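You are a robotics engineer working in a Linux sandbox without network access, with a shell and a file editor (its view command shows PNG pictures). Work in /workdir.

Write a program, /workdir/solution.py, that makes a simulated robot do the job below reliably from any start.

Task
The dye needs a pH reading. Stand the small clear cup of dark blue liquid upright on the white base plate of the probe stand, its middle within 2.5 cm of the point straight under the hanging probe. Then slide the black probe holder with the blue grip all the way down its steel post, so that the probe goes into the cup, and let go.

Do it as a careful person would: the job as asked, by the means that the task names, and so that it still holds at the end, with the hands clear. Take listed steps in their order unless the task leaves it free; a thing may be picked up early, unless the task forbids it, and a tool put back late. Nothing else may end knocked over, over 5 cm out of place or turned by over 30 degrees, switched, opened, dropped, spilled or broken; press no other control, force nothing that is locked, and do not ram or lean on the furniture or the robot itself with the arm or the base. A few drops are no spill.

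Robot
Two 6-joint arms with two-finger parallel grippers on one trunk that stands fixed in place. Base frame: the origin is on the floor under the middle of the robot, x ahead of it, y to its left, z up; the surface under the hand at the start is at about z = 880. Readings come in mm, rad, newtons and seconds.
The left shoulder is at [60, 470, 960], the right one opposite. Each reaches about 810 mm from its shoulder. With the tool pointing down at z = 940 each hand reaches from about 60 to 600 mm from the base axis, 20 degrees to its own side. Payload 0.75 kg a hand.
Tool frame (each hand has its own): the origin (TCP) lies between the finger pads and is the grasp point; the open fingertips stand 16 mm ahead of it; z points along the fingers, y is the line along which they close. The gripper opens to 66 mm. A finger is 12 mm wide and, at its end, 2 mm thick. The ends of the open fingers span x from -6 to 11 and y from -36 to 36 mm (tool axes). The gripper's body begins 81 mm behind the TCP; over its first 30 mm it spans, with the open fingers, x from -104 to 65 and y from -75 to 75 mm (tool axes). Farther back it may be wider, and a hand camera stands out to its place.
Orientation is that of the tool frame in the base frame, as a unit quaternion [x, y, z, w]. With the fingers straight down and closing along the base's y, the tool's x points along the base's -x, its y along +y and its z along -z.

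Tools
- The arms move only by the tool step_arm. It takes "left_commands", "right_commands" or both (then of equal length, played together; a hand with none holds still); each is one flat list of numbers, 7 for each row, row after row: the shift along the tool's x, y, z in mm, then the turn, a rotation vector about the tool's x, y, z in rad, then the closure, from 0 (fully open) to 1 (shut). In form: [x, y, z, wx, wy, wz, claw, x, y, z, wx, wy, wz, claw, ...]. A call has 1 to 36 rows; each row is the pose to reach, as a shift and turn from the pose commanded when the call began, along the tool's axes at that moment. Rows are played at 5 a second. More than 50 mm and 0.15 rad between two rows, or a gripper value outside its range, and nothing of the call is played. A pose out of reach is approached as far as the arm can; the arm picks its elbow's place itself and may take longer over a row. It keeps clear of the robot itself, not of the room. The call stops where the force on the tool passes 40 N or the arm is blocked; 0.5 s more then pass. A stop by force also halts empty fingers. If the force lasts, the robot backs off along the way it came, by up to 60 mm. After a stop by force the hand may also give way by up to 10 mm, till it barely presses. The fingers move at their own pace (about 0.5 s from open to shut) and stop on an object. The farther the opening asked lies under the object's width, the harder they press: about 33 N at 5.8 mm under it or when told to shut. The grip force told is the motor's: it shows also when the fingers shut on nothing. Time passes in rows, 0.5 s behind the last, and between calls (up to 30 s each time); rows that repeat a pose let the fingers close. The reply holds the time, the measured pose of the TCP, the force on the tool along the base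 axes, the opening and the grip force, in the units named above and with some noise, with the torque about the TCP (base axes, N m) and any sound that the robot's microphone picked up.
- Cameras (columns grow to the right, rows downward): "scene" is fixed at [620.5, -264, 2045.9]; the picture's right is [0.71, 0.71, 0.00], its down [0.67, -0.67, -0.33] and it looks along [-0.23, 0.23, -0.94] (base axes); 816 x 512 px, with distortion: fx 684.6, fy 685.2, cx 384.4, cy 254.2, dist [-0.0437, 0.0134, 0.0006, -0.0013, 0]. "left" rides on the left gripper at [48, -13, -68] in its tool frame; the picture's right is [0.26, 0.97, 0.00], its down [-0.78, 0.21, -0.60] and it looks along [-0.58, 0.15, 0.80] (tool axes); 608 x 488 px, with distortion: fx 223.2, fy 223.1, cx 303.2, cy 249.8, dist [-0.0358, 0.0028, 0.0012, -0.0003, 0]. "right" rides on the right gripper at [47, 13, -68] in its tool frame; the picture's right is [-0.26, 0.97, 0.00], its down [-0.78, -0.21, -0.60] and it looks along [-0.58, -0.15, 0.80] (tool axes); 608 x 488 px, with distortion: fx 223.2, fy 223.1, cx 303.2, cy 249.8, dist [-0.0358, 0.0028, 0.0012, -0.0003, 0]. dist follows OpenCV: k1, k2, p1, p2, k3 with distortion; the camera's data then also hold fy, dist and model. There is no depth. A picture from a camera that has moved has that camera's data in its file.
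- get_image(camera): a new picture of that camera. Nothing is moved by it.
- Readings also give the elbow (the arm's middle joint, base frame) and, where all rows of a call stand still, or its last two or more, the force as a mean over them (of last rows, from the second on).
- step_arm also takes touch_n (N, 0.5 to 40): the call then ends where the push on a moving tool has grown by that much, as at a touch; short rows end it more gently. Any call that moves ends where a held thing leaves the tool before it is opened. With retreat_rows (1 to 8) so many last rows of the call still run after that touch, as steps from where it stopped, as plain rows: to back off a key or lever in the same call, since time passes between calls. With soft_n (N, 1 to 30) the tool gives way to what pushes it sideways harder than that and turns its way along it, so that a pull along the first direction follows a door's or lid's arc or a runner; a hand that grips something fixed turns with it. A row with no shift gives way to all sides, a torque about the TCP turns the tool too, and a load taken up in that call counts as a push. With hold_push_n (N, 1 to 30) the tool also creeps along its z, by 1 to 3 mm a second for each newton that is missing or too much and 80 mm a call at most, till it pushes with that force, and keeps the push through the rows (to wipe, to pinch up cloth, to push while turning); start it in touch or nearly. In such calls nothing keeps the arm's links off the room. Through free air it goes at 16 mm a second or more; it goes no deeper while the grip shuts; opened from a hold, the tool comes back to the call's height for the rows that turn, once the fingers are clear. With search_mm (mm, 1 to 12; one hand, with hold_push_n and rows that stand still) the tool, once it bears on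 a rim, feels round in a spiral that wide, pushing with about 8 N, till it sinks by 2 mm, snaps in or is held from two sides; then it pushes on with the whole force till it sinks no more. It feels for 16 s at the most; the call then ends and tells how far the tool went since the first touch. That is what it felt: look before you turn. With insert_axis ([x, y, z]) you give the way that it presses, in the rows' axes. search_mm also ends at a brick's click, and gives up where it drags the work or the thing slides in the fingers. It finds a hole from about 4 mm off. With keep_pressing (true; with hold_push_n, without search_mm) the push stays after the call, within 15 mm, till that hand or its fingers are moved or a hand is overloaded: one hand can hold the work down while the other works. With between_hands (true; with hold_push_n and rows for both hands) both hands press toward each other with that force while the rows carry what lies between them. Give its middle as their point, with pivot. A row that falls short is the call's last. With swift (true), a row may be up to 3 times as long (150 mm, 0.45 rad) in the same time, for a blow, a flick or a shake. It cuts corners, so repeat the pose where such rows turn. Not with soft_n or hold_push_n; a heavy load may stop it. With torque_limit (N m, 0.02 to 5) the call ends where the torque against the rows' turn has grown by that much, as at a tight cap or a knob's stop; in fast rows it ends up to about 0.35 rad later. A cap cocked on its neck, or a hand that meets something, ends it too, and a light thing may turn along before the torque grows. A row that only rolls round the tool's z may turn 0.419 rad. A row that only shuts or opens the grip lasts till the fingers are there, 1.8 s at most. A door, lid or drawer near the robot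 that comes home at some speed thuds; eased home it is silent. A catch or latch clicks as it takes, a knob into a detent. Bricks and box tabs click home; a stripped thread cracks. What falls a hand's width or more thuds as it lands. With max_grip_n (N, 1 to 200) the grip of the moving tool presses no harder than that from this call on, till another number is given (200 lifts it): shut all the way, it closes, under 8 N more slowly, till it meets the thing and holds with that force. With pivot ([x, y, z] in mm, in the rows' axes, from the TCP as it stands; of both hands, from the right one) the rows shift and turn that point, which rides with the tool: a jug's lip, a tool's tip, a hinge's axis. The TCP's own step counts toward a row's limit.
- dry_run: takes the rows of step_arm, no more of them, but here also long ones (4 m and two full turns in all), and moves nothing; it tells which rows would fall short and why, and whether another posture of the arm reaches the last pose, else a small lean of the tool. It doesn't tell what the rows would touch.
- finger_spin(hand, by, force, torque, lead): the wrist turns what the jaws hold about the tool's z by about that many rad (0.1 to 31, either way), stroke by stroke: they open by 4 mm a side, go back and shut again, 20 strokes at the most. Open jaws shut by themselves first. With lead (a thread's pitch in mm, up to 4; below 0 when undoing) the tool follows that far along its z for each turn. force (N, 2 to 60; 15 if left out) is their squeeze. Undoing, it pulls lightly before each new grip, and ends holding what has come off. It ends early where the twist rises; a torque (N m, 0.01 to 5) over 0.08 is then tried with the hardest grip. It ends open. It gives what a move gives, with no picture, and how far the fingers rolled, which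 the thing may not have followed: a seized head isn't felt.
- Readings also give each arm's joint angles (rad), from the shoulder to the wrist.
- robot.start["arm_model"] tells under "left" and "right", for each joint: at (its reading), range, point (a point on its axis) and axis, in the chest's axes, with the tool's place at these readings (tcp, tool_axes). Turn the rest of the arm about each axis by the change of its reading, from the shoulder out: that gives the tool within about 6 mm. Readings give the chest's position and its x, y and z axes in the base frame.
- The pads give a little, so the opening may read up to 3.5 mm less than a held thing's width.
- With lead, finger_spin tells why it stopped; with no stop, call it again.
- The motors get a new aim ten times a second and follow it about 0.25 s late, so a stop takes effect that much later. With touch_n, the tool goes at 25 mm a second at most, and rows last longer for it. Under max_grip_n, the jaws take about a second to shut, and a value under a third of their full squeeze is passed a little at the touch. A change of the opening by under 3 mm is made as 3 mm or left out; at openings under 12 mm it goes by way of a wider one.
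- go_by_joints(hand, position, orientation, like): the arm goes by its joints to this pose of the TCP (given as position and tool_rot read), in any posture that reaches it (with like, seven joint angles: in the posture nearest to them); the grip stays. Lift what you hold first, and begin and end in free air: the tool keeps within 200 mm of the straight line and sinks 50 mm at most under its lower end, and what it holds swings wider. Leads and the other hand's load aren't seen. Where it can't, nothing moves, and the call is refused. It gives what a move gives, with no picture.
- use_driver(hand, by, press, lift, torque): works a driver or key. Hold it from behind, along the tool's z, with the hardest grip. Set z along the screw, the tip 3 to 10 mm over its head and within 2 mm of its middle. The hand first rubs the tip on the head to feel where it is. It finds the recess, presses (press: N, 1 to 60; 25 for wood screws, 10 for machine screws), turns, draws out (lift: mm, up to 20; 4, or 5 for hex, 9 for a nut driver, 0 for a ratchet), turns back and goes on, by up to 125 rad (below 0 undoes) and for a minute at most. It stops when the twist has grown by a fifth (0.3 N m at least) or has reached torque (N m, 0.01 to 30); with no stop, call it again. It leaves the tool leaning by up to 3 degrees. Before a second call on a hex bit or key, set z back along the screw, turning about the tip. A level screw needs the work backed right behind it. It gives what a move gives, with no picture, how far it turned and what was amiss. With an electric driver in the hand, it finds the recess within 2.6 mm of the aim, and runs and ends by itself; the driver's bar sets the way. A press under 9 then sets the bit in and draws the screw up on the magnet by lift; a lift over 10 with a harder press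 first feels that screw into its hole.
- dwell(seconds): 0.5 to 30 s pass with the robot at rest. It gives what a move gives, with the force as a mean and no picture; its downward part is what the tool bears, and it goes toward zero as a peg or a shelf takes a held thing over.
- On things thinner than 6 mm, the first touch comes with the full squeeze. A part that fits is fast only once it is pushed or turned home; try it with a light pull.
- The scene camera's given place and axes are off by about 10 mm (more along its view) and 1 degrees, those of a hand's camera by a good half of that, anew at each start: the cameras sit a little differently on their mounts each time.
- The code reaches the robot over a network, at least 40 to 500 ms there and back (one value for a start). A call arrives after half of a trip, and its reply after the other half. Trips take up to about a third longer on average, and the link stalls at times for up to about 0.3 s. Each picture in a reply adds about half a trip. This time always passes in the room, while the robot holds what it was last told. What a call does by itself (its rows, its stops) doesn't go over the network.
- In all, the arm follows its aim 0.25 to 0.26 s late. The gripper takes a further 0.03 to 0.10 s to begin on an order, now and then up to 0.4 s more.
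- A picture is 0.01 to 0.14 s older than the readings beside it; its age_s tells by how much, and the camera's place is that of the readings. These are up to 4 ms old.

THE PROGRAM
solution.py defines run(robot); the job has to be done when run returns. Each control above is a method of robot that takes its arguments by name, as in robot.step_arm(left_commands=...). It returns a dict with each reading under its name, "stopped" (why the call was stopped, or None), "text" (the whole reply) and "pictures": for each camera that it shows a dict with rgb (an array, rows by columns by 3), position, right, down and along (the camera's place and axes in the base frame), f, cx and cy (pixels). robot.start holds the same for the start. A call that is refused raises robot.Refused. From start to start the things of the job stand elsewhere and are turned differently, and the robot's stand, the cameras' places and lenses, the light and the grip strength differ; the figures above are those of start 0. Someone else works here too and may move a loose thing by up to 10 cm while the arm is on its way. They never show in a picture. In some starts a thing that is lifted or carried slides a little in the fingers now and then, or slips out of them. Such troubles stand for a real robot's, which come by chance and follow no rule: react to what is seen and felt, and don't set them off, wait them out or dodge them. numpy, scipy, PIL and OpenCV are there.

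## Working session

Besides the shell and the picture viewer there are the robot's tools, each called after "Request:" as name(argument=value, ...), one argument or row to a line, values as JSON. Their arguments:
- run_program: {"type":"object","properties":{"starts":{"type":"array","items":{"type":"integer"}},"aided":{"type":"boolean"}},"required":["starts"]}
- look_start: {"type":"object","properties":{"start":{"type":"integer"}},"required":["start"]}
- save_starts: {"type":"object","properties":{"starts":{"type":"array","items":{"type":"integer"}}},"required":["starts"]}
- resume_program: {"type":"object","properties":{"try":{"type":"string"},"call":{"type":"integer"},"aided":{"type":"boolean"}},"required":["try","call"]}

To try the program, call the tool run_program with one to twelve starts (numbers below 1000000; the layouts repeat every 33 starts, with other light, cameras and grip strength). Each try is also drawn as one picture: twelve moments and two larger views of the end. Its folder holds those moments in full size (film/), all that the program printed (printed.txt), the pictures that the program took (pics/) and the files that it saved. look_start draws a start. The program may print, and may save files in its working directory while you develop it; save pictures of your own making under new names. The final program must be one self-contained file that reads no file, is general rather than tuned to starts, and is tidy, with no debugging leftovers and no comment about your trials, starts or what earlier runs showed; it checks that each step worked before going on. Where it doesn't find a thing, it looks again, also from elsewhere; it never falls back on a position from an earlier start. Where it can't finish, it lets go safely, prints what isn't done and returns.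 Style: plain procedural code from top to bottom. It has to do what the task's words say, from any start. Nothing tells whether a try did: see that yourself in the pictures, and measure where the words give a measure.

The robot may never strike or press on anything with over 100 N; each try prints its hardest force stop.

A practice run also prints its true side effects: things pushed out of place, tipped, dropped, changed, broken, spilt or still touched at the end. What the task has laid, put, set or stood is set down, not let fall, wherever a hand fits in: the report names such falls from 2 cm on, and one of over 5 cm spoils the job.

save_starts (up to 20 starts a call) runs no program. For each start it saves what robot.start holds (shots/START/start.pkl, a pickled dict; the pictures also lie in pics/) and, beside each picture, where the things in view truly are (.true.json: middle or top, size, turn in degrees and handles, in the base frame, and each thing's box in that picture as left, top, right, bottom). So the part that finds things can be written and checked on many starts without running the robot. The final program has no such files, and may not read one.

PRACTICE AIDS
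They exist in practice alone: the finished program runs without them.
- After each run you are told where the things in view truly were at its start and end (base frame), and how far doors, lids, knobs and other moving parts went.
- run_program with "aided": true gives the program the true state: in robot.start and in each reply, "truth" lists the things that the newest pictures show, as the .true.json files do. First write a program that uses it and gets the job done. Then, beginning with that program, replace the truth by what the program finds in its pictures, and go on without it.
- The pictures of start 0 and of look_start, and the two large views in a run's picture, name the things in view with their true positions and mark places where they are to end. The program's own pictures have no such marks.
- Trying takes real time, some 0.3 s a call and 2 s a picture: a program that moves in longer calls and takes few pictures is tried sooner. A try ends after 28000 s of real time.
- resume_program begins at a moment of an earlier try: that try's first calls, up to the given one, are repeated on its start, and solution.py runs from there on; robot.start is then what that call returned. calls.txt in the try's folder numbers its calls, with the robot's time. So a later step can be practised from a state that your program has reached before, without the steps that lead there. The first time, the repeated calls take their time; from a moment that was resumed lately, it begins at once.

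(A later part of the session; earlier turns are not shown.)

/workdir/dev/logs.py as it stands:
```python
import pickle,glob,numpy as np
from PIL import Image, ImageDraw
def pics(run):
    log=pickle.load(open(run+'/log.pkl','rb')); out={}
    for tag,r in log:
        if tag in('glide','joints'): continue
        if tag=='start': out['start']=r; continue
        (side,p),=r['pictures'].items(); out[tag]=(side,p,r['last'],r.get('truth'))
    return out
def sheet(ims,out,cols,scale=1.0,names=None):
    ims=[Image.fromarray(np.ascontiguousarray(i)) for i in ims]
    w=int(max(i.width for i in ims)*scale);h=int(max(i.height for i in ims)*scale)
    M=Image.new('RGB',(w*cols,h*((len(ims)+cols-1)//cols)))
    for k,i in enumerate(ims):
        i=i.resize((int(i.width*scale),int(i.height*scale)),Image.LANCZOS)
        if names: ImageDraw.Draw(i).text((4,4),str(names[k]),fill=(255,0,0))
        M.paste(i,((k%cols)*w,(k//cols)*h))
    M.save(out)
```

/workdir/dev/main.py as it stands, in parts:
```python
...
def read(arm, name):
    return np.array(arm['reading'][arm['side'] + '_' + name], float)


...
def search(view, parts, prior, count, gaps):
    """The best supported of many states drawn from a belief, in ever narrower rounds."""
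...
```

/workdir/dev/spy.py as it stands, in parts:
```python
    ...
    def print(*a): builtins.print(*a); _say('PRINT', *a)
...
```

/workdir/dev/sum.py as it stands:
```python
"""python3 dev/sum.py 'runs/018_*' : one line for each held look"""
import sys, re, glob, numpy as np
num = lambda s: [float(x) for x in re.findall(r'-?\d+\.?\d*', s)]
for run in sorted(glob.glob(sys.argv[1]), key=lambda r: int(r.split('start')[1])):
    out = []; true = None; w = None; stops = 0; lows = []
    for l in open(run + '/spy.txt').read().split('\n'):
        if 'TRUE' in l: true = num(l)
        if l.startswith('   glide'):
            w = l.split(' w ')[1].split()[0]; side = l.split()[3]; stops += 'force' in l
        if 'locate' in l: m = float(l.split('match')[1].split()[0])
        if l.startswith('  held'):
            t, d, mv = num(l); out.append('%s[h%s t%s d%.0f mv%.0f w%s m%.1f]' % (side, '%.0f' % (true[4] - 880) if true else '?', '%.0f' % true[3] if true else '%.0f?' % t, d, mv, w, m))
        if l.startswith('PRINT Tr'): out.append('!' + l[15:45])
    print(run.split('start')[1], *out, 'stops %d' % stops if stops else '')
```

Request:
run_program(
  starts=[50,51,52,53,54,56,57,58,60,62,63,64],
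)

```text
start 50: the program ran to its end; ended at 104 s after 76 calls; force stops 0; side effects: none; picture: runs/020_start50/film.png
truly, at the start (base frame, mm): sample cup middle [383.0, 40.0, 923.0], turned 134.0 degrees; pH meter stand top [566.0, 170.0, 892.0], turned -90.0 degrees; pH electrode arm middle [614.0, 165.0, 1174.0], slid to 0.0 (shut 0.0, open 122.0); buffer cup middle [340.0, 370.0, 923.0], turned -90.0 degrees; buffer bottle cap middle [466.0, 710.0, 1043.0], turned -90.0 degrees; flower food jug middle [496.0, -270.0, 950.0], turned -90.0 degrees; buffer bottle middle [466.0, 710.0, 964.0], turned -90.0 degrees; pH meter calibrate button middle [642.0, 479.0, 959.0], slid to -0.0 (shut 0.0, open 4.0); pH meter power switch middle [642.0, 551.0, 963.0], turned to 0.0 degrees (shut 0.0, open 90.0)
truly, at the end (base frame, mm): sample cup middle [569.0, 179.0, 935.0], turned 166.0 degrees; pH meter stand top [566.0, 170.0, 892.0], turned -90.0 degrees; pH electrode arm middle [614.0, 165.0, 1052.0], slid to 122.0 (shut 0.0, open 122.0); buffer cup middle [340.0, 370.0, 923.0], turned -90.0 degrees; flower food jug middle [496.0, -270.0, 950.0], turned -90.0 degrees
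truly, parts that move: pH electrode arm slides from 0 (shut) to 122 (open) mm: 0 at the start, 0 to 122 on the way, 122 at the end; pH meter calibrate button slides from 0 (shut) to 4 (open) mm: -0 at the start, -0 to -0 on the way, -0 at the end; pH meter power switch turns from 0 (shut) to 90 (open) degrees: 0 at the start, 0 to 0 on the way, 0 at the end
Done: the cup stands under the probe and the holder is all the way down.

start 51: the program ran to its end; ended at 125 s after 75 calls; force stops 0; side effects: none; picture: runs/020_start51/film.png
truly, at the start (base frame, mm): sample cup middle [436.0, 131.0, 923.0], turned -130.0 degrees; pH meter stand top [566.0, 170.0, 892.0], turned -90.0 degrees; pH electrode arm middle [614.0, 165.0, 1174.0], slid to 0.0 (shut 0.0, open 122.0); buffer cup middle [355.0, 370.0, 923.0], turned -90.0 degrees; buffer bottle cap middle [466.0, 710.0, 1043.0], turned -90.0 degrees; flower food jug middle [496.0, -270.0, 950.0], turned -90.0 degrees; buffer bottle middle [466.0, 710.0, 964.0], turned -90.0 degrees; pH meter calibrate button middle [642.0, 479.0, 959.0], slid to -0.0 (shut 0.0, open 4.0); pH meter power switch middle [642.0, 551.0, 963.0], turned to 0.0 degrees (shut 0.0, open 90.0)
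truly, at the end (base frame, mm): sample cup middle [571.0, 168.0, 935.0], turned -116.0 degrees; pH meter stand top [566.0, 170.0, 892.0], turned -90.0 degrees; pH electrode arm middle [614.0, 165.0, 1052.0], slid to 122.0 (shut 0.0, open 122.0); buffer cup middle [355.0, 370.0, 923.0], turned -90.0 degrees; flower food jug middle [496.0, -270.0, 950.0], turned -90.0 degrees
truly, parts that move: pH electrode arm slides from 0 (shut) to 122 (open) mm: 0 at the start, 0 to 122 on the way, 122 at the end; pH meter calibrate button slides from 0 (shut) to 4 (open) mm: -0 at the start, -0 to -0 on the way, -0 at the end; pH meter power switch turns from 0 (shut) to 90 (open) degrees: 0 at the start, 0 to 0 on the way, 0 at the end
Done: the cup stands under the probe and the holder is all the way down.

start 52: the program ran to its end; ended at 117 s after 77 calls; force stops 0; side effects: none; picture: runs/020_start52/film.png
truly, at the start (base frame, mm): sample cup middle [420.0, 50.0, 923.0], turned -77.0 degrees; pH meter stand top [566.0, 220.0, 892.0], turned -90.0 degrees; pH electrode arm middle [614.0, 215.0, 1174.0], slid to 0.0 (shut 0.0, open 122.0); buffer cup middle [416.0, 355.0, 923.0], turned -90.0 degrees; buffer bottle cap middle [466.0, 760.0, 1043.0], turned -90.0 degrees; flower food jug middle [496.0, -220.0, 950.0], turned -90.0 degrees; buffer bottle middle [466.0, 760.0, 964.0], turned -90.0 degrees; pH meter calibrate button middle [642.0, 529.0, 959.0], slid to -0.0 (shut 0.0, open 4.0); pH meter power switch middle [642.0, 601.0, 963.0], turned to 0.0 degrees (shut 0.0, open 90.0)
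truly, at the end (base frame, mm): sample cup middle [568.0, 220.0, 935.0], turned -47.0 degrees; pH meter stand top [566.0, 220.0, 892.0], turned -90.0 degrees; pH electrode arm middle [614.0, 215.0, 1052.0], slid to 122.0 (shut 0.0, open 122.0); buffer cup middle [416.0, 355.0, 923.0], turned -90.0 degrees; flower food jug middle [496.0, -220.0, 950.0], turned -90.0 degrees
truly, parts that move: pH electrode arm slides from 0 (shut) to 122 (open) mm: 0 at the start, 0 to 122 on the way, 122 at the end; pH meter calibrate button slides from 0 (shut) to 4 (open) mm: -0 at the start, -0 to -0 on the way, -0 at the end; pH meter power switch turns from 0 (shut) to 90 (open) degrees: 0 at the start, 0 to 0 on the way, 0 at the end
Done: the cup stands under the probe and the holder is all the way down.

start 53: the program ran to its end; ended at 116 s after 74 calls; force stops 0; side effects: none; picture: runs/020_start53/film.png
truly, at the start (base frame, mm): sample cup middle [336.0, -116.0, 923.0], turned 155.0 degrees; pH meter stand top [566.0, 170.0, 892.0], turned -90.0 degrees; pH electrode arm middle [614.0, 165.0, 1174.0], slid to 0.0 (shut 0.0, open 122.0); buffer cup middle [335.0, 370.0, 923.0], turned -90.0 degrees; buffer bottle cap middle [466.0, 710.0, 1043.0], turned -90.0 degrees; flower food jug middle [496.0, -270.0, 950.0], turned -90.0 degrees; buffer bottle middle [466.0, 710.0, 964.0], turned -90.0 degrees; pH meter calibrate button middle [642.0, 479.0, 959.0], slid to -0.0 (shut 0.0, open 4.0); pH meter power switch middle [642.0, 551.0, 963.0], turned to 0.0 degrees (shut 0.0, open 90.0)
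truly, at the end (base frame, mm): sample cup middle [569.0, 169.0, 935.0], turned -164.0 degrees; pH meter stand top [566.0, 170.0, 892.0], turned -90.0 degrees; pH electrode arm middle [614.0, 165.0, 1052.0], slid to 122.0 (shut 0.0, open 122.0); buffer cup middle [335.0, 370.0, 923.0], turned -90.0 degrees; flower food jug middle [496.0, -270.0, 950.0], turned -90.0 degrees
truly, parts that move: pH electrode arm slides from 0 (shut) to 122 (open) mm: 0 at the start, 0 to 122 on the way, 122 at the end; pH meter calibrate button slides from 0 (shut) to 4 (open) mm: -0 at the start, -0 to -0 on the way, -0 at the end; pH meter power switch turns from 0 (shut) to 90 (open) degrees: 0 at the start, 0 to 0 on the way, 0 at the end
Done: the cup stands under the probe and the holder is all the way down.

start 54: the program ran to its end; ended at 123 s after 76 calls; force stops 0; side effects: none; picture: runs/020_start54/film.png
truly, at the start (base frame, mm): sample cup middle [447.0, -11.0, 923.0], turned 0.0 degrees; pH meter stand top [566.0, 220.0, 892.0], turned -90.0 degrees; pH electrode arm middle [614.0, 215.0, 1174.0], slid to 0.0 (shut 0.0, open 122.0); buffer cup middle [416.0, 450.0, 923.0], turned -90.0 degrees; flower food jug middle [496.0, -220.0, 950.0], turned -90.0 degrees; buffer bottle middle [466.0, 760.0, 964.0], turned -90.0 degrees; pH meter calibrate button middle [642.0, 529.0, 959.0], slid to -0.0 (shut 0.0, open 4.0); pH meter power switch middle [642.0, 601.0, 963.0], turned to 0.0 degrees (shut 0.0, open 90.0)
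truly, at the end (base frame, mm): sample cup middle [565.0, 228.0, 935.0], turned 21.0 degrees; pH meter stand top [566.0, 220.0, 892.0], turned -90.0 degrees; pH electrode arm middle [614.0, 215.0, 1052.0], slid to 122.0 (shut 0.0, open 122.0); buffer cup middle [416.0, 450.0, 923.0], turned -90.0 degrees; flower food jug middle [496.0, -220.0, 950.0], turned -90.0 degrees
truly, parts that move: pH electrode arm slides from 0 (shut) to 122 (open) mm: 0 at the start, 0 to 122 on the way, 122 at the end; pH meter calibrate button slides from 0 (shut) to 4 (open) mm: -0 at the start, -0 to -0 on the way, -0 at the end; pH meter power switch turns from 0 (shut) to 90 (open) degrees: 0 at the start, 0 to 0 on the way, 0 at the end
Done: the cup stands under the probe and the holder is all the way down.

start 56: the program ran to its end; ended at 167 s after 112 calls; force stops 0; side effects: none; picture: runs/020_start56/film.png
truly, at the start (base frame, mm): sample cup middle [591.0, -204.0, 923.0], turned 84.0 degrees; pH meter stand top [566.0, 120.0, 892.0], turned -90.0 degrees; pH electrode arm middle [614.0, 115.0, 1174.0], slid to 0.0 (shut 0.0, open 122.0); buffer bottle middle [466.0, 660.0, 964.0], turned -90.0 degrees; flower food jug middle [496.0, -320.0, 950.0], turned -90.0 degrees; buffer cup middle [416.0, 220.0, 923.0], turned -90.0 degrees; pH meter power switch middle [642.0, 501.0, 963.0], turned to 0.0 degrees (shut 0.0, open 90.0); pH meter calibrate button middle [642.0, 429.0, 959.0], slid to -0.0 (shut 0.0, open 4.0)
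truly, at the end (base frame, mm): sample cup middle [569.0, 115.0, 935.0], turned 143.0 degrees; pH meter stand top [566.0, 120.0, 892.0], turned -90.0 degrees; pH electrode arm middle [614.0, 115.0, 1052.0], slid to 122.0 (shut 0.0, open 122.0); buffer cup middle [416.0, 220.0, 923.0], turned -90.0 degrees; flower food jug middle [496.0, -320.0, 950.0], turned -90.0 degrees; pH meter calibrate button middle [642.0, 429.0, 959.0], slid to -0.0 (shut 0.0, open 4.0)
truly, parts that move: pH electrode arm slides from 0 (shut) to 122 (open) mm: 0 at the start, 0 to 122 on the way, 122 at the end; pH meter power switch turns from 0 (shut) to 90 (open) degrees: 0 at the start, 0 to 0 on the way, 0 at the end; pH meter calibrate button slides from 0 (shut) to 4 (open) mm: -0 at the start, -0 to -0 on the way, -0 at the end
Done: the cup stands under the probe and the holder is all the way down.

start 57: the program ran to its end; ended at 153 s after 111 calls; force stops 0; side effects: none; picture: runs/020_start57/film.png
truly, at the start (base frame, mm): sample cup middle [522.0, -82.0, 923.0], turned 102.0 degrees; pH meter stand top [566.0, 170.0, 892.0], turned -90.0 degrees; pH electrode arm middle [614.0, 165.0, 1174.0], slid to 0.0 (shut 0.0, open 122.0); buffer bottle cap middle [466.0, 710.0, 1043.0], turned -90.0 degrees; buffer cup middle [497.0, 370.0, 923.0], turned -90.0 degrees; flower food jug middle [496.0, -270.0, 950.0], turned -90.0 degrees; buffer bottle middle [466.0, 710.0, 964.0], turned -90.0 degrees; pH meter calibrate button middle [642.0, 479.0, 959.0], slid to -0.0 (shut 0.0, open 4.0); pH meter power switch middle [642.0, 551.0, 963.0], turned to 0.0 degrees (shut 0.0, open 90.0)
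truly, at the end (base frame, mm): sample cup middle [566.0, 165.0, 935.0], turned 152.0 degrees; pH electrode arm middle [614.0, 165.0, 1052.0], slid to 122.0 (shut 0.0, open 122.0); buffer cup middle [497.0, 370.0, 923.0], turned -90.0 degrees; flower food jug middle [496.0, -270.0, 950.0], turned -90.0 degrees
truly, parts that move: pH electrode arm slides from 0 (shut) to 122 (open) mm: 0 at the start, 0 to 122 on the way, 122 at the end; pH meter calibrate button slides from 0 (shut) to 4 (open) mm: -0 at the start, -0 to -0 on the way, -0 at the end; pH meter power switch turns from 0 (shut) to 90 (open) degrees: 0 at the start, 0 to 0 on the way, 0 at the end
Done: the cup stands under the probe and the holder is all the way down.

start 58: the program ran to its end; ended at 107 s after 76 calls; force stops 0; side effects: none; picture: runs/020_start58/film.png
truly, at the start (base frame, mm): sample cup middle [442.0, 62.0, 923.0], turned 125.0 degrees; pH meter stand top [566.0, 120.0, 892.0], turned -90.0 degrees; pH electrode arm middle [614.0, 115.0, 1174.0], slid to 0.0 (shut 0.0, open 122.0); buffer bottle cap middle [466.0, 660.0, 1043.0], turned -90.0 degrees; buffer cup middle [351.0, 320.0, 923.0], turned -90.0 degrees; buffer bottle middle [466.0, 660.0, 964.0], turned -90.0 degrees; flower food jug middle [496.0, -320.0, 950.0], turned -90.0 degrees; pH meter power switch middle [642.0, 501.0, 963.0], turned to 0.0 degrees (shut 0.0, open 90.0); pH meter calibrate button middle [642.0, 429.0, 959.0], slid to -0.0 (shut 0.0, open 4.0)
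truly, at the end (base frame, mm): sample cup middle [564.0, 116.0, 935.0], turned 135.0 degrees; pH meter stand top [566.0, 120.0, 892.0], turned -90.0 degrees; pH electrode arm middle [614.0, 115.0, 1052.0], slid to 122.0 (shut 0.0, open 122.0); buffer cup middle [351.0, 320.0, 923.0], turned -90.0 degrees; flower food jug middle [496.0, -320.0, 950.0], turned -90.0 degrees
truly, parts that move: pH electrode arm slides from 0 (shut) to 122 (open) mm: 0 at the start, 0 to 122 on the way, 122 at the end; pH meter power switch turns from 0 (shut) to 90 (open) degrees: 0 at the start, 0 to 0 on the way, 0 at the end; pH meter calibrate button slides from 0 (shut) to 4 (open) mm: -0 at the start, -0 to -0 on the way, -0 at the end
Done: the cup stands under the probe and the holder is all the way down.

start 60: the program ran to its end; ended at 196 s after 117 calls; force stops 0; side effects: none; picture: runs/020_start60/film.png
truly, at the start (base frame, mm): sample cup middle [475.0, -167.0, 923.0], turned 37.0 degrees; pH meter stand top [566.0, 120.0, 892.0], turned -90.0 degrees; pH electrode arm middle [614.0, 115.0, 1174.0], slid to 0.0 (shut 0.0, open 122.0); buffer bottle middle [466.0, 660.0, 964.0], turned -90.0 degrees; flower food jug middle [496.0, -320.0, 950.0], turned -90.0 degrees; buffer cup middle [416.0, 229.0, 923.0], turned -90.0 degrees; pH meter power switch middle [642.0, 501.0, 963.0], turned to 0.0 degrees (shut 0.0, open 90.0); pH meter calibrate button middle [642.0, 429.0, 959.0], slid to -0.0 (shut 0.0, open 4.0)
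truly, at the end (base frame, mm): sample cup middle [569.0, 119.0, 935.0], turned 88.0 degrees; pH meter stand top [566.0, 120.0, 892.0], turned -90.0 degrees; pH electrode arm middle [614.0, 115.0, 1052.0], slid to 122.0 (shut 0.0, open 122.0); buffer cup middle [416.0, 229.0, 923.0], turned -90.0 degrees; flower food jug middle [496.0, -320.0, 950.0], turned -90.0 degrees
truly, parts that move: pH electrode arm slides from 0 (shut) to 122 (open) mm: 0 at the start, 0 to 122 on the way, 122 at the end; pH meter power switch turns from 0 (shut) to 90 (open) degrees: 0 at the start, 0 to 0 on the way, 0 at the end; pH meter calibrate button slides from 0 (shut) to 4 (open) mm: -0 at the start, -0 to -0 on the way, -0 at the end
Done: the cup stands under the probe and the holder is all the way down.

start 62: the program ran to its end; ended at 109 s after 75 calls; force stops 0; side effects: none; picture: runs/020_start62/film.png
truly, at the start (base frame, mm): sample cup middle [454.0, -40.0, 923.0], turned -120.0 degrees; pH meter stand top [566.0, 170.0, 892.0], turned -90.0 degrees; pH electrode arm middle [614.0, 165.0, 1174.0], slid to 0.0 (shut 0.0, open 122.0); flower food jug middle [496.0, -270.0, 950.0], turned -90.0 degrees; buffer bottle middle [466.0, 710.0, 964.0], turned -90.0 degrees; buffer cup middle [416.0, 208.0, 923.0], turned -90.0 degrees; pH meter calibrate button middle [642.0, 479.0, 959.0], slid to -0.0 (shut 0.0, open 4.0); pH meter power switch middle [642.0, 551.0, 963.0], turned to 0.0 degrees (shut 0.0, open 90.0)
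truly, at the end (base frame, mm): sample cup middle [566.0, 162.0, 935.0], turned -93.0 degrees; pH meter stand top [566.0, 170.0, 892.0], turned -90.0 degrees; pH electrode arm middle [614.0, 165.0, 1052.0], slid to 122.0 (shut 0.0, open 122.0); buffer cup middle [416.0, 208.0, 923.0], turned -90.0 degrees; flower food jug middle [496.0, -270.0, 950.0], turned -90.0 degrees
truly, parts that move: pH electrode arm slides from 0 (shut) to 122 (open) mm: 0 at the start, 0 to 122 on the way, 122 at the end; pH meter calibrate button slides from 0 (shut) to 4 (open) mm: -0 at the start, -0 to -0 on the way, -0 at the end; pH meter power switch turns from 0 (shut) to 90 (open) degrees: 0 at the start, 0 to 0 on the way, 0 at the end
Done: the cup stands under the probe and the holder is all the way down.

start 63: the program ran to its end; ended at 122 s after 76 calls; force stops 0; side effects: none; picture: runs/020_start63/film.png
truly, at the start (base frame, mm): sample cup middle [406.0, -34.0, 923.0], turned -88.0 degrees; pH meter stand top [566.0, 170.0, 892.0], turned -90.0 degrees; pH electrode arm middle [614.0, 165.0, 1174.0], slid to 0.0 (shut 0.0, open 122.0); buffer cup middle [334.0, 370.0, 923.0], turned -90.0 degrees; buffer bottle cap middle [466.0, 710.0, 1043.0], turned -90.0 degrees; flower food jug middle [496.0, -270.0, 950.0], turned -90.0 degrees; buffer bottle middle [466.0, 710.0, 964.0], turned -90.0 degrees; pH meter calibrate button middle [642.0, 479.0, 959.0], slid to -0.0 (shut 0.0, open 4.0); pH meter power switch middle [642.0, 551.0, 963.0], turned to 0.0 degrees (shut 0.0, open 90.0)
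truly, at the end (base frame, mm): sample cup middle [566.0, 167.0, 935.0], turned -56.0 degrees; pH meter stand top [566.0, 170.0, 892.0], turned -90.0 degrees; pH electrode arm middle [614.0, 165.0, 1052.0], slid to 122.0 (shut 0.0, open 122.0); buffer cup middle [334.0, 370.0, 923.0], turned -90.0 degrees; flower food jug middle [496.0, -270.0, 950.0], turned -90.0 degrees
truly, parts that move: pH electrode arm slides from 0 (shut) to 122 (open) mm: 0 at the start, 0 to 122 on the way, 122 at the end; pH meter calibrate button slides from 0 (shut) to 4 (open) mm: -0 at the start, -0 to -0 on the way, -0 at the end; pH meter power switch turns from 0 (shut) to 90 (open) degrees: 0 at the start, 0 to 0 on the way, 0 at the end
Done: the cup stands under the probe and the holder is all the way down.

start 64: the program ran to its end; ended at 107 s after 74 calls; force stops 0; side effects: none; picture: runs/020_start64/film.png
truly, at the start (base frame, mm): sample cup middle [379.0, -105.0, 923.0], turned 82.0 degrees; pH meter stand top [566.0, 220.0, 892.0], turned -90.0 degrees; pH electrode arm middle [614.0, 215.0, 1174.0], slid to 0.0 (shut 0.0, open 122.0); buffer cup middle [416.0, 248.0, 923.0], turned -90.0 degrees; flower food jug middle [496.0, -220.0, 950.0], turned -90.0 degrees; buffer bottle middle [466.0, 760.0, 964.0], turned -90.0 degrees; pH meter calibrate button middle [642.0, 529.0, 959.0], slid to -0.0 (shut 0.0, open 4.0); pH meter power switch middle [642.0, 601.0, 963.0], turned to 0.0 degrees (shut 0.0, open 90.0)
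truly, at the end (base frame, mm): sample cup middle [566.0, 222.0, 935.0], turned 113.0 degrees; pH meter stand top [566.0, 220.0, 892.0], turned -90.0 degrees; pH electrode arm middle [614.0, 215.0, 1052.0], slid to 122.0 (shut 0.0, open 122.0); buffer cup middle [416.0, 248.0, 923.0], turned -90.0 degrees; flower food jug middle [496.0, -220.0, 950.0], turned -90.0 degrees
truly, parts that move: pH electrode arm slides from 0 (shut) to 122 (open) mm: 0 at the start, 0 to 122 on the way, 122 at the end; pH meter calibrate button slides from 0 (shut) to 4 (open) mm: -0 at the start, -0 to -0 on the way, -0 at the end; pH meter power switch turns from 0 (shut) to 90 (open) degrees: 0 at the start, 0 to 0 on the way, 0 at the end
Done: the cup stands under the probe and the holder is all the way down.
```

```bash
cd /workdir && cat > dev/moved.py <<'E'
import sys,glob,re,json,numpy as np,pickle,os
def nums(s): return np.array([float(x) for x in re.findall(r'-?\d+\.?\d*',s)])
for d in sorted(glob.glob(sys.argv[1])):
    L=open(d+'/spy.txt').read().split('\n')
    n=int(d.split('start')[1])
    out=[]
    cups=[l for l in L if 'locate cup' in l]
    sc=cups[0]
    i=[k for k,l in enumerate(L) if l=='take_cup'][0]
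    hs=[l for l in L[i:] if 'locate cup' in l][:4]
    g=lambda l:(nums(l.split('[')[1].split(']')[0]),float(re.search(r'score (\S+)',l).group(1)),float(re.search(r'match (\S+)',l).group(1)))
    s=g(sc); h=[g(x) for x in hs]
    st=[l for l in L if 'locate stand' in l]
    print(n,'scene',s[0][:2].round(),s[1],'hand d',(h[0][0]-s[0])[:2].round(),[x[2] for x in h],'stand',[g(x)[2] for x in st])
E
python3 dev/moved.py 'runs/019_*'; python3 dev/moved.py 'runs/020_*'; python3 dev/sum.py 'runs/019_*'; python3 dev/sum.py 'runs/020_*'
```

```text
34 scene [424. 107.] 1.0 hand d [-25.  20.] [0.75, 0.75, 0.71, 0.29] stand [0.95, 0.91, 0.89, 0.92, 0.89, 0.91]
36 scene [510. -31.] 0.92 hand d [ 1. -5.] [0.88, 0.87, 0.85, 0.78] stand [0.85, 0.9, 0.84, 0.92, 0.89, 0.91]
39 scene [418.   0.] 1.0 hand d [ 1. -7.] [0.93, 0.92, 0.94, 0.86] stand [0.96, 0.89, 0.83, 0.93, 0.89, 0.9]
40 scene [398. -55.] 1.0 hand d [  1. -12.] [0.71, 0.7, 0.72, 0.57] stand [0.92, 0.87, 0.89, 0.92, 0.88, 0.93]
41 scene [503.  17.] 0.73 hand d [-16. -13.] [0.81, 0.78, 0.65, 0.56] stand [0.93, 0.91, 0.88, 0.92, 0.88, 0.92]
42 scene [531.  66.] 0.88 hand d [-23. -22.] [0.85, 0.88, 0.85, 0.93] stand [0.91, 0.92, 0.87, 0.92, 0.87, 0.93]
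44 scene [523. -39.] 0.89 hand d [  9. -31.] [0.83, 0.83, 0.82, 0.77] stand [0.93, 0.92, 0.83, 0.92, 0.89, 0.92]
45 scene [531. -13.] 0.71 hand d [-19.  11.] [0.65, 0.63, 0.62, 0.55] stand [0.92, 0.88, 0.89, 0.89, 0.93, 0.89, 0.91]
46 scene [432. -28.] 0.99 hand d [19. -6.] [0.89, 0.87, 0.86, 0.9] stand [0.96, 0.93, 0.86, 0.92, 0.88, 0.92]
47 scene [430. -68.] 0.85 hand d [  7. -21.] [0.69, 0.68, 0.68, 0.51] stand [0.93, 0.91, 0.88, 0.91, 0.88, 0.92]
48 scene [416.  76.] 1.0 hand d [-17.  -2.] [0.85, 0.87, 0.88, 0.84] stand [0.85, 0.89, 0.85, 0.92, 0.88, 0.91]
49 scene [393. -57.] 0.91 hand d [ 3. -5.] [0.91, 0.88, 0.89, 0.9] stand [0.87, 0.91, 0.9, 0.9, 0.86, 0.91, 0.89, 0.89]
50 scene [389.  32.] 0.86 hand d [-7. 10.] [0.79, 0.71, 0.87, 0.96] stand [0.95, 0.91, 0.88, 0.92, 0.85, 0.92]
51 scene [428. 121.] 0.85 hand d [11. 13.] [0.68, 0.7, 0.71, 0.59] stand [0.88, 0.89, 0.9, 0.91, 0.88, 0.92]
52 scene [415.  24.] 0.81 hand d [ 5. 32.] [0.74, 0.71, 0.74, 0.66] stand [0.93, 0.9, 0.89, 0.93, 0.89, 0.92]
53 scene [ 342. -112.] 0.88 hand d [-5.  0.] [0.77, 0.77, 0.77, 0.65] stand [0.96, 0.92, 0.9, 0.91, 0.89, 0.92]
54 scene [433. -14.] 1.0 hand d [ 7. -4.] [0.89, 0.9, 0.9, 0.7] stand [0.92, 0.89, 0.86, 0.92, 0.88, 0.9]
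56 scene [ 619. -222.] 0.91 hand d [-25.  13.] [0.83, 0.88, 0.88, 0.82] stand [0.94, 0.89, 0.87, 0.92, 0.88, 0.88]
57 scene [520. -96.] 0.63 hand d [-8.  9.] [0.78, 0.86, 0.85, 0.77] stand [0.59, 0.9, 0.89, 0.92, 0.88, 0.93]
58 scene [442.  87.] 0.85 hand d [ -2. -27.] [0.87, 0.86, 0.82, 0.86] stand [0.97, 0.87, 0.88, 0.92, 0.86, 0.93]
60 scene [ 475. -143.] 1.0 hand d [ -8. -11.] [0.81, 0.81, 0.78, 0.74] stand [0.9, 0.91, 0.82, 0.92, 0.88, 0.92]
62 scene [452. -18.] 0.87 hand d [ -2. -22.] [0.64, 0.48, 0.55, 0.75] stand [0.92, 0.9, 0.9, 0.92, 0.88, 0.94]
63 scene [399. -40.] 0.97 hand d [5. 9.] [0.73, 0.78, 0.76, 0.69] stand [0.94, 0.89, 0.9, 0.91, 0.88, 0.91]
64 scene [379. -89.] 1.0 hand d [ -2. -18.] [0.91, 0.92, 0.91, 0.82] stand [0.94, 0.92, 0.85, 0.92, 0.89, 0.93]
34 l[h? t1? d16 mv4 w5.1 m0.5] l[h? t1? d17 mv0 w5.1 m0.6] l[h? t1? d17 mv0 w5.1 m0.6] l[h? t2? d18 mv1 w4.8 m0.5] 
36 l[h? t1? d21 mv6 w7.0 m0.8] l[h? t2? d20 mv1 w7.0 m0.9] l[h? t2? d20 mv0 w6.7 m0.9] l[h? t2? d20 mv0 w6.7 m0.7] 
39 l[h? t1? d19 mv1 w6.3 m0.9] l[h? t0? d18 mv1 w6.3 m0.9] l[h? t0? d19 mv0 w6.3 m0.9] l[h? t0? d19 mv0 w6.3 m0.8] 
40 l[h? t1? d21 mv3 w6.9 m0.7] l[h? t1? d21 mv0 w6.9 m0.7] l[h? t1? d21 mv0 w6.9 m0.7] l[h? t1? d21 mv0 w6.9 m0.6] 
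41 l[h? t0? d22 mv4 w6.8 m0.7] l[h? t1? d20 mv1 w6.8 m0.8] l[h? t0? d20 mv0 w6.8 m0.7] l[h? t0? d20 mv0 w6.8 m0.6] 
42 l[h? t1? d21 mv4 w6.4 m0.8] l[h? t2? d20 mv1 w6.4 m0.9] l[h? t1? d20 mv0 w6.4 m0.9] l[h? t2? d21 mv0 w6.4 m0.8] 
44 l[h? t0? d21 mv4 w7.9 m0.8] l[h? t1? d20 mv1 w7.8 m0.8] l[h? t1? d20 mv0 w7.8 m0.8] l[h? t1? d20 mv0 w7.6 m0.6] 
45 l[h? t0? d21 mv4 w6.9 m0.5] l[h? t1? d8 mv14 w3.2 m0.6] !the cup has slid in the finger l[h? t0? d20 mv1 w6.3 m0.5] l[h? t1? d21 mv0 w6.3 m0.6] l[h? t1? d20 mv0 w6.2 m0.6] l[h? t1? d20 mv0 w6.2 m0.5] 
46 l[h? t1? d22 mv4 w6.5 m0.8] l[h? t1? d22 mv0 w6.5 m0.9] l[h? t1? d22 mv0 w6.5 m0.9] l[h? t1? d22 mv0 w6.5 m0.9] 
47 l[h? t2? d19 mv5 w6.2 m0.3] l[h? t2? d19 mv1 w6.2 m0.2] l[h? t4? d21 mv3 w6.2 m0.3] l[h? t4? d22 mv0 w6.2 m0.2] 
48 l[h? t0? d19 mv2 w6.4 m0.8] l[h? t1? d19 mv0 w6.4 m0.9] l[h? t0? d19 mv0 w6.4 m0.9] l[h? t1? d19 mv0 w6.4 m0.8] 
49 l[h? t1? d20 mv3 w6.5 m0.8] l[h? t1? d19 mv0 w6.5 m0.8] l[h? t2? d17 mv7 w6.5 m0.8] !the cup has slid in the finger l[h? t1? d20 mv3 w6.5 m0.7] l[h? t0? d20 mv1 w6.5 m0.8] l[h? t1? d11 mv9 w3.1 m0.7] !the cup has slid in the finger l[h? t0? d19 mv5 w5.4 m0.8] l[h? t0? d19 mv0 w5.4 m0.8] l[h? t1? d20 mv0 w5.4 m0.8] l[h? t0? d20 mv0 w5.4 m0.7] 
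50 l[h? t2? d20 mv2 w6.5 m0.8] l[h? t3? d21 mv1 w6.5 m0.8] l[h? t3? d21 mv0 w6.5 m0.8] l[h? t2? d21 mv0 w6.5 m0.8] 
51 l[h? t3? d19 mv8 w4.8 m0.7] l[h? t3? d18 mv0 w4.6 m0.7] l[h? t3? d18 mv0 w4.6 m0.7] l[h? t1? d7 mv12 w2.2 m0.6] 
52 l[h? t1? d18 mv4 w6.3 m0.6] l[h? t2? d18 mv0 w6.3 m0.6] l[h? t1? d19 mv0 w6.3 m0.7] l[h? t1? d18 mv0 w6.1 m0.5] 
53 l[h? t0? d23 mv3 w6.2 m0.7] l[h? t0? d22 mv0 w6.2 m0.8] l[h? t1? d22 mv0 w6.2 m0.8] l[h? t1? d22 mv0 w6.2 m0.7] 
54 l[h? t1? d15 mv8 w4.3 m0.8] l[h? t1? d14 mv0 w4.3 m0.8] l[h? t1? d15 mv0 w4.3 m0.8] l[h? t1? d15 mv0 w4.3 m0.6] 
56 r[h? t2? d23 mv2 w4.2 m0.9] r[h? t2? d23 mv0 w4.2 m0.8] l[h? t1? d21 mv2 w6.5 m0.8] l[h? t2? d20 mv0 w6.5 m0.8] l[h? t2? d20 mv0 w6.5 m0.9] l[h? t2? d21 mv0 w6.5 m0.8] 
57 r[h? t0? d26 mv2 w3.6 m0.7] r[h? t2? d24 mv5 w3.3 m0.8] l[h? t4? d18 mv6 w5.6 m0.8] l[h? t3? d18 mv1 w5.6 m0.9] l[h? t3? d19 mv0 w5.6 m0.9] l[h? t4? d20 mv1 w5.6 m0.8] 
58 l[h? t2? d18 mv6 w4.8 m0.8] l[h? t1? d18 mv1 w4.8 m0.8] l[h? t2? d18 mv0 w4.8 m0.9] l[h? t2? d19 mv1 w4.8 m0.9] 
60 r[h? t1? d28 mv3 w4.5 m0.6] r[h? t1? d15 mv13 w4.1 m0.6] l[h? t1? d18 mv1 w5.9 m0.9] l[h? t2? d19 mv0 w5.9 m0.8] l[h? t2? d19 mv0 w5.9 m0.8] l[h? t1? d18 mv1 w5.9 m0.7] 
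62 l[h? t0? d20 mv2 w6.1 m0.6] l[h? t1? d20 mv1 w6.1 m0.6] l[h? t1? d20 mv0 w6.1 m0.7] l[h? t0? d20 mv1 w6.1 m0.6] 
63 l[h? t1? d18 mv1 w5.4 m0.6] l[h? t1? d18 mv0 w5.4 m0.6] l[h? t1? d18 mv1 w5.4 m0.7] l[h? t1? d18 mv0 w5.1 m0.6] 
64 l[h? t1? d19 mv5 w5.4 m0.8] l[h? t2? d19 mv0 w5.4 m0.9] l[h? t2? d19 mv0 w5.4 m0.9] l[h? t1? d19 mv0 w5.4 m0.8] 
```

```bash
cd /workdir && grep -n "locate cup" runs/019_start47/spy.txt | sed -E 's/ +/ /g' | cut -c1-200; grep -n "locate" runs/020_start57/spy.txt | head -4 | sed -E 's/ +/ /g' | cut -c1-200;  grep -n "locate cup" runs/019_start34/spy.txt | sed -E 's/ +/ /g' | cut -c1-200 | head -8; cat dev/show2.py
```

```text
5: locate cup [429.8 -67.9 964.2] d [429.8 -67.9 -0.8] turn [0. 0. 0.] skew [0. 0. 0.] score 0.85 seen 1.00 match 0.85 #1
11: locate cup [563. 205.9 983.3] d [-0.7 -1.6 -0. ] turn [0. 0. 0.] skew [0.1 2.5 1.6] score -0.13 seen 1.00 match -0.13 #4
15: locate cup [437.1 -89.2 968. ] d [ 7.4 -21.3 3.8] turn [0. 0. 0.] skew [1.9 2.7 1.6] score 0.69 seen 1.00 match 0.69 #5
17: locate cup [433.6 -92. 968.5] d [-3.5 -2.9 0.5] turn [-0. -0. -0.] skew [1.6 3.1 0.9] score 0.68 seen 1.00 match 0.68 #6
19: locate cup [430.9 -94. 970.6] d [-2.7 -2. 2. ] turn [-0. 0. 0.] skew [1. 3.3 0.5] score 0.64 seen 0.95 match 0.68 #7
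22: locate cup [431.8 -93.4 971.5] d [0.9 0.6 0.9] turn [0. 0. 0.] skew [0.6 3.4 1.2] score 0.27 seen 0.52 match 0.51 #8
35: locate cup [430.7 -99.2 984.1] d [-0.7 -5.8 -0.2] turn [1.4 1.8 0. ] skew [0.6 3.4 1.2] score 0.32 seen 0.73 match 0.44 #9
36: locate cup [ 433.5 -103. 982.5] d [ 2.1 -9.7 -1.8] turn [2.7 1.6 0. ] skew [0.6 3.4 1.2] score 0.21 seen 0.77 match 0.27 #10
41: locate cup [453.2 140.9 994.4] d [ 0.5 1.1 -0.5] turn [-1. 2.3 0. ] skew [-1.4 3.1 1.2] score 0.19 seen 0.75 match 0.25 #11
42: locate cup [461.9 135.3 992.7] d [ 9.2 -4.5 -2.2] turn [2.1 5.3 0. ] skew [-1.4 3.1 1.2] score 0.14 seen 0.78 match 0.18 #12
45: locate cup [479.8 156. 995.9] d [-2. 3.1 1.1] turn [-3.1 2.7 0. ] skew [-1.4 3.1 1.2] score 0.30 seen 0.72 match 0.41 #13
46: locate cup [484.1 155.3 994.2] d [ 2.3 2.4 -0.5] turn [-2.4 3.1 0. ] skew [-1.4 3.1 1.2] score 0.21 seen 0.77 match 0.27 #14
49: locate cup [563.6 210.8 995.8] d [0.1 0.2 0.2] turn [-3. 2.9 0. ] skew [-1.4 3.1 1.2] score 0.20 seen 0.72 match 0.27 #15
50: locate cup [567.7 206.3 996.3] d [ 4.2 -4.2 0.7] turn [0.4 5.9 0. ] skew [-1.4 3.1 1.2] score 0.15 seen 0.72 match 0.21 #16
67: locate cup [564.7 207.8 983. ] d [2.2 2.1 0.6] turn [0. 0. 0.] skew [0.1 2.8 1.6] score 0.71 seen 1.00 match 0.71 #18
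72: locate cup [562.1 215.7 985.5] d [5.6 3.3 0.1] turn [0. 0. 0.] skew [-0.2 2.3 -0.8] score 0.24 seen 0.43 match 0.56 #20
4: locate stand [556.8 164.1 894.8] d [556.8 164.1 2.8] turn [0. 0. 0.5] skew [0.2 0.2 0. ] drop 0.0 score 0.59 seen 1.00 match 0.59 #0
5: locate cup [519.8 -95.8 966.2] d [519.8 -95.8 1.2] turn [0. 0. 0.] skew [0. 0. 0.] score 0.63 seen 1.00 match 0.63 #1
10: locate fingers [ 433.1 -141.8 1137.3] d [ 2.9 -3.4 -5.2] turn [-38.6 145.2 7.8] skew [0. 0. 0.] score 0.98 seen 1.00 match 0.98 #2
11: locate cup [511.5 -87.1 961. ] d [-8.3 8.7 -5.3] turn [0. 0. 0.] skew [-1.6 -0.2 -0.5] score 0.78 seen 1.00 match 0.78 #3
5: locate cup [423.6 107.2 964. ] d [423.6 107.2 -1. ] turn [0. 0. 0.] skew [0. 0. 0.] score 1.00 seen 1.00 match 1.00 #1
11: locate cup [559. 224.3 982.5] d [ 0.5 67.9 0.7] turn [0. 0. 0.] skew [3.7 1.6 0.4] score -0.05 seen 0.77 match -0.07 #4
15: locate cup [398.6 127.5 974.4] d [-25. 20.3 10.4] turn [0. 0. 0.] skew [4.5 0.7 0.7] score 0.75 seen 1.00 match 0.75 #5
17: locate cup [395.2 125. 973.5] d [-3.3 -2.6 -1. ] turn [ 0. 0. -0.] skew [4.2 1.2 0.5] score 0.75 seen 1.00 match 0.75 #6
19: locate cup [388.2 120. 970.3] d [-7.1 -5. -3.2] turn [-0. -0. 0.] skew [ 4.3 2.1 -2. ] score 0.64 seen 0.90 match 0.71 #7
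23: locate cup [388.2 119.8 970.2] d [ 0.1 -0.2 -0.1] turn [ 0. -0. -0.] skew [ 4.3 2.2 -2. ] score 0.15 seen 0.52 match 0.29 #8
33: locate cup [391.4 119.2 977.6] d [ 1. -1.7 -3.3] turn [0.4 0.8 0. ] skew [ 4.3 2.3 -2.1] score 0.41 seen 0.80 match 0.52 #9
34: locate cup [391.4 119.1 977.6] d [ 1. -1.9 -3.3] turn [0.5 0.8 0. ] skew [ 4.3 2.3 -2.1] score 0.40 seen 0.80 match 0.50 #10
"""python3 dev/show2.py out cols scale run:id ..."""
import sys; sys.path.insert(0, '/workdir/dev')
from show import *
out, cols, scale = sys.argv[1:4]; ims = []; names = []
for a in sys.argv[4:]:
    run, i = a.split(':'); log, pics = load('runs/' + run); ims.append(draw(log[int(i)], pics)); names.append(a)
sheet(ims, out, int(cols), float(scale) / 2, names)
```

```bash
cd /workdir && python3 dev/show2.py dev/v1.png 3 1.0 019_start47:9 019_start47:11 019_start47:15 019_start34:7 019_start34:8 020_start57:0
```

```text
(no output)
```

View /workdir/dev/v1.png

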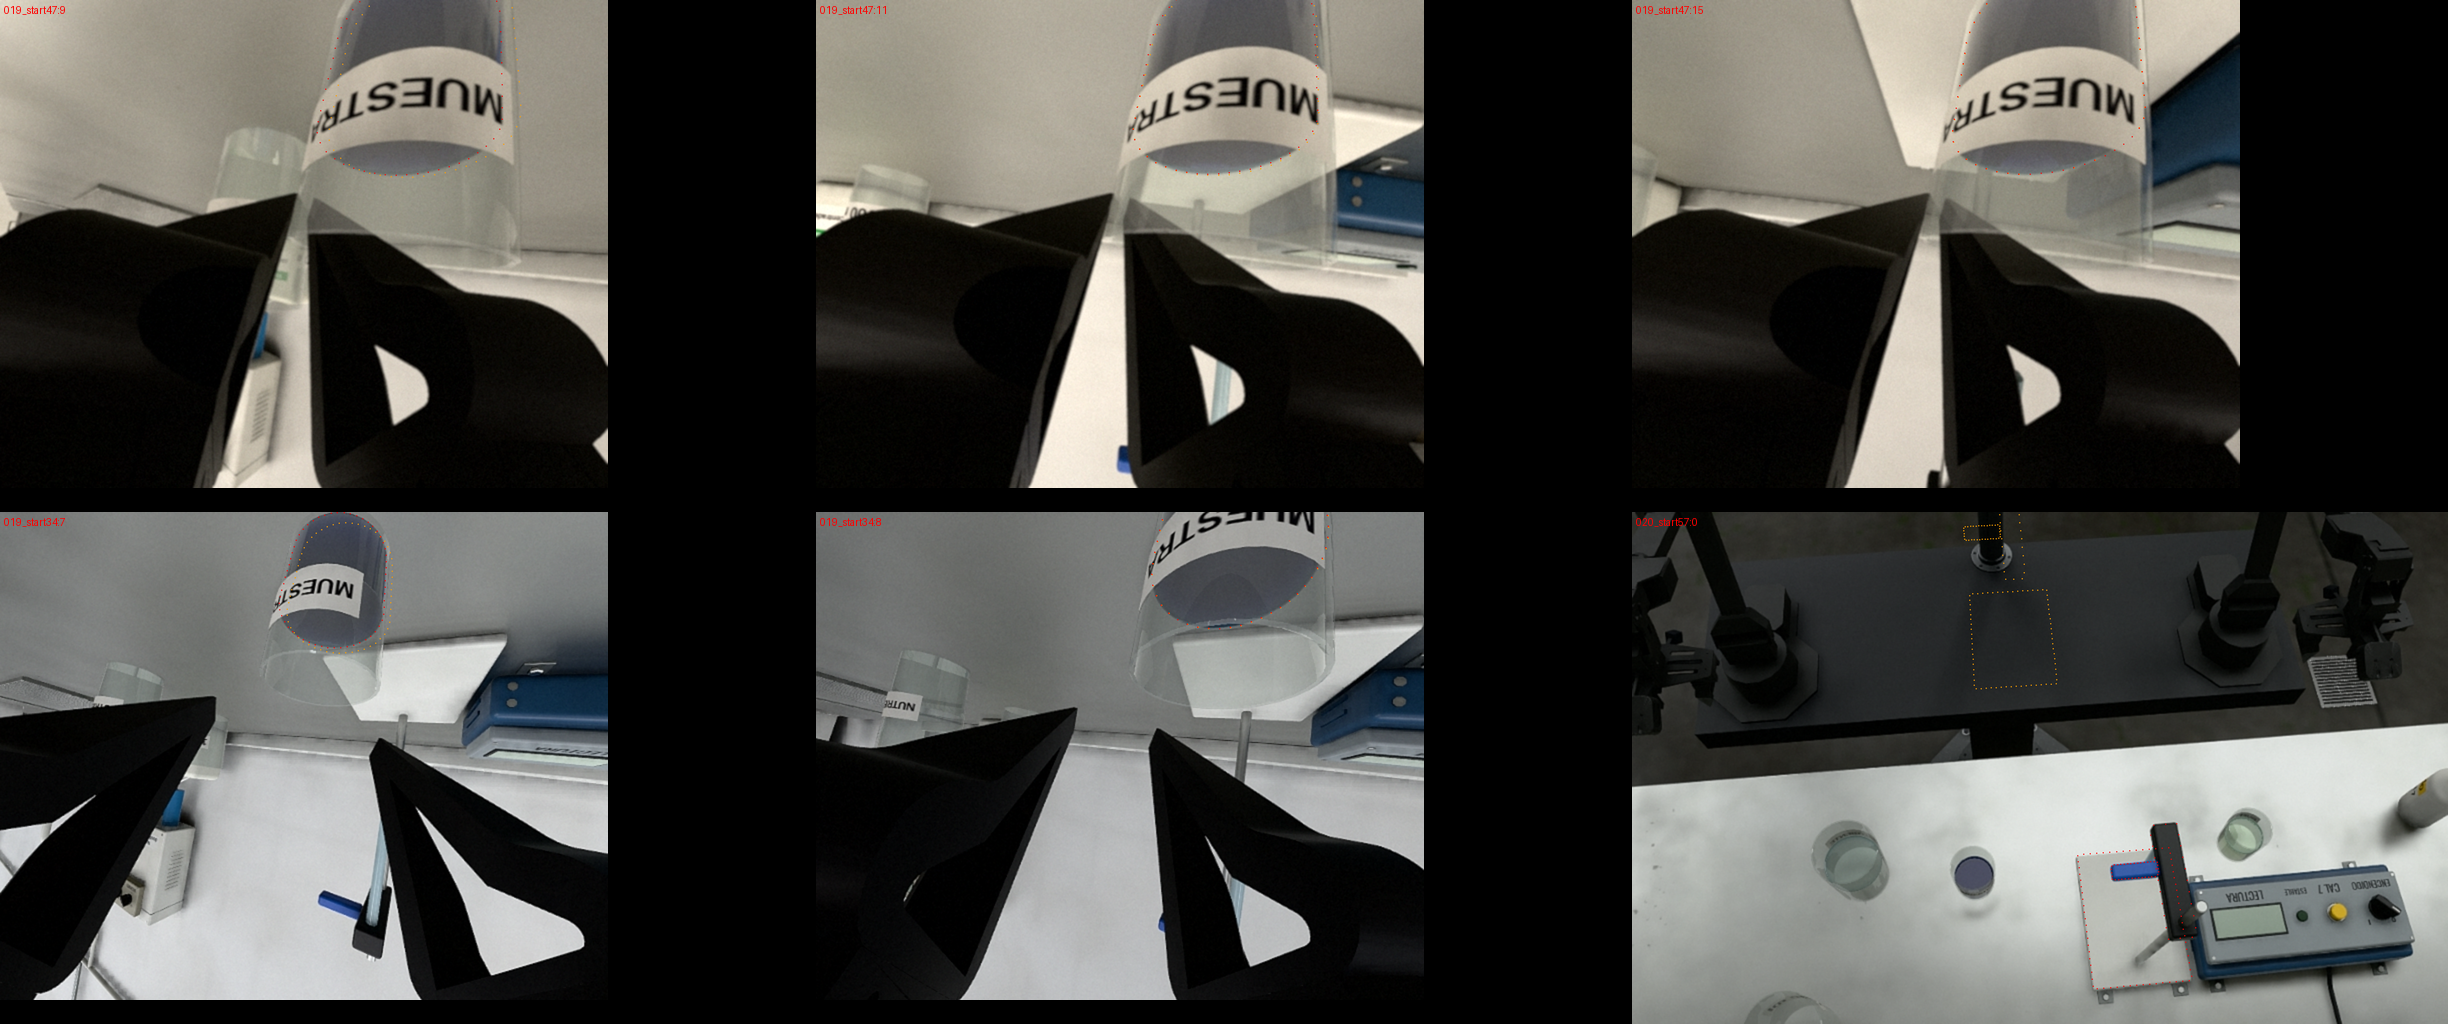

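Request:
save_starts(
  starts=[1000,1001,1002,1003,1004,1005,1006,1007,1008,1009,1010,1011,1012,1013,1014,1015,1016,1017,1018,1019],
)

```text
shots/1000: start.pkl, pics/000_scene.true.json, pics/000_right.true.json, pics/000_left.true.json
shots/1001: start.pkl, pics/000_scene.true.json, pics/000_right.true.json, pics/000_left.true.json
shots/1002: start.pkl, pics/000_scene.true.json, pics/000_right.true.json, pics/000_left.true.json
shots/1003: start.pkl, pics/000_scene.true.json, pics/000_right.true.json, pics/000_left.true.json
shots/1004: start.pkl, pics/000_scene.true.json, pics/000_right.true.json, pics/000_left.true.json
shots/1005: start.pkl, pics/000_scene.true.json, pics/000_right.true.json, pics/000_left.true.json
shots/1006: start.pkl, pics/000_scene.true.json, pics/000_right.true.json, pics/000_left.true.json
shots/1007: start.pkl, pics/000_scene.true.json, pics/000_right.true.json, pics/000_left.true.json
shots/1008: start.pkl, pics/000_scene.true.json, pics/000_right.true.json, pics/000_left.true.json
shots/1009: start.pkl, pics/000_scene.true.json, pics/000_right.true.json, pics/000_left.true.json
shots/1010: start.pkl, pics/000_scene.true.json, pics/000_right.true.json, pics/000_left.true.json
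shots/1011: start.pkl, pics/000_scene.true.json, pics/000_right.true.json, pics/000_left.true.json
shots/1012: start.pkl, pics/000_scene.true.json, pics/000_right.true.json, pics/000_left.true.json
shots/1013: start.pkl, pics/000_scene.true.json, pics/000_right.true.json, pics/000_left.true.json
shots/1014: start.pkl, pics/000_scene.true.json, pics/000_right.true.json, pics/000_left.true.json
shots/1015: start.pkl, pics/000_scene.true.json, pics/000_right.true.json, pics/000_left.true.json
shots/1016: start.pkl, pics/000_scene.true.json, pics/000_right.true.json, pics/000_left.true.json
shots/1017: start.pkl, pics/000_scene.true.json, pics/000_right.true.json, pics/000_left.true.json
shots/1018: start.pkl, pics/000_scene.true.json, pics/000_right.true.json, pics/000_left.true.json
shots/1019: start.pkl, pics/000_scene.true.json, pics/000_right.true.json, pics/000_left.true.json
```

```bash
cd /workdir && ls shots | tr '\n' ' '; ls dev; ls shots/1 shots/1/pics; cat dev/show.py
```

```text
0 1 10 1000 1001 1002 1003 1004 1005 1006 1007 1008 1009 1010 1011 1012 1013 1014 1015 1016 1017 1018 1019 11 12 13 14 15 16 17 18 19 2 20 21 22 23 24 25 26 27 28 29 3 30 31 32 4 5 6 7 8 9 ba.py
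ba2.py
base.py
brief.sh
cam.py
cupfit.py
e1.py
e2.py
e3.py
e4.py
e5.py
e6.py
e7.py
e8.py
exp_head.py
exp_slip.py
force.py
handshape.py
ik1.py
lag.py
lag2.py
lag3.py
logs.py
main.py
main_v1.py
main_v2.py
main_v3.py
mont.py
motion.py
moved.py
pinch.py
reach.py
show.py
show2.py
spy.py
sum.py
t1.py
t2.py
t3.py
t4.py
t5.py
t6.py
t7.py
tips.py
tips2.py
tips_left.pkl
tips_right.pkl
v1.png
vision.py
shots/1:
pics
start.pkl

shots/1/pics:
000_left.json
000_left.png
000_left.true.json
000_right.json
000_right.png
000_right.true.json
000_scene.json
000_scene.png
000_scene.true.json
"""python3 dev/show.py run out cols scale ids...   draws the logged fits"""
import sys, pickle, numpy as np, cv2
sys.path.insert(0, '/workdir/dev')
import main as M
from logs import sheet
def load(run):
    log, pics = pickle.load(open(run + '/spy.pkl', 'rb'))
    return log, [{**p, 'rgb': cv2.imdecode(p['rgb'], cv2.IMREAD_UNCHANGED)} for p in pics]
def view_of(e, pics):
    p = pics[e['pic']]
    v = M.make_view(p, e['view']['centre'], e['view']['pivot'], e['view']['skew'], e['name'] != 'fingers' and p['rgb'].shape[1] < 700)
    return v
def draw(e, pics, state=None, parts=None, k=2):
    v = view_of(e, pics); im = cv2.resize(pics[e['pic']]['rgb'], None, fx=k, fy=k, interpolation=cv2.INTER_CUBIC)
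    parts = parts or e['parts']
    for st, col in ((e['prior']['state'], (255, 160, 0)), (e['state'] if state is None else state, (255, 0, 0))):
        pts, _, _ = M.outline(v, st, parts)
        for x, y in M.project(v, st, pts)[0]:
            cv2.circle(im, (int((x + .5) * k), int((y + .5) * k)), 1, col, -1)
    return im
if __name__ == '__main__':
    run, out, cols, scale = sys.argv[1:5]
    log, pics = load(run); ids = [int(a) for a in sys.argv[5:]]
    sheet([draw(log[i], pics) for i in ids], out, int(cols), float(scale) / 2, [f"#{i} {log[i]['name']}" for i in ids])
```

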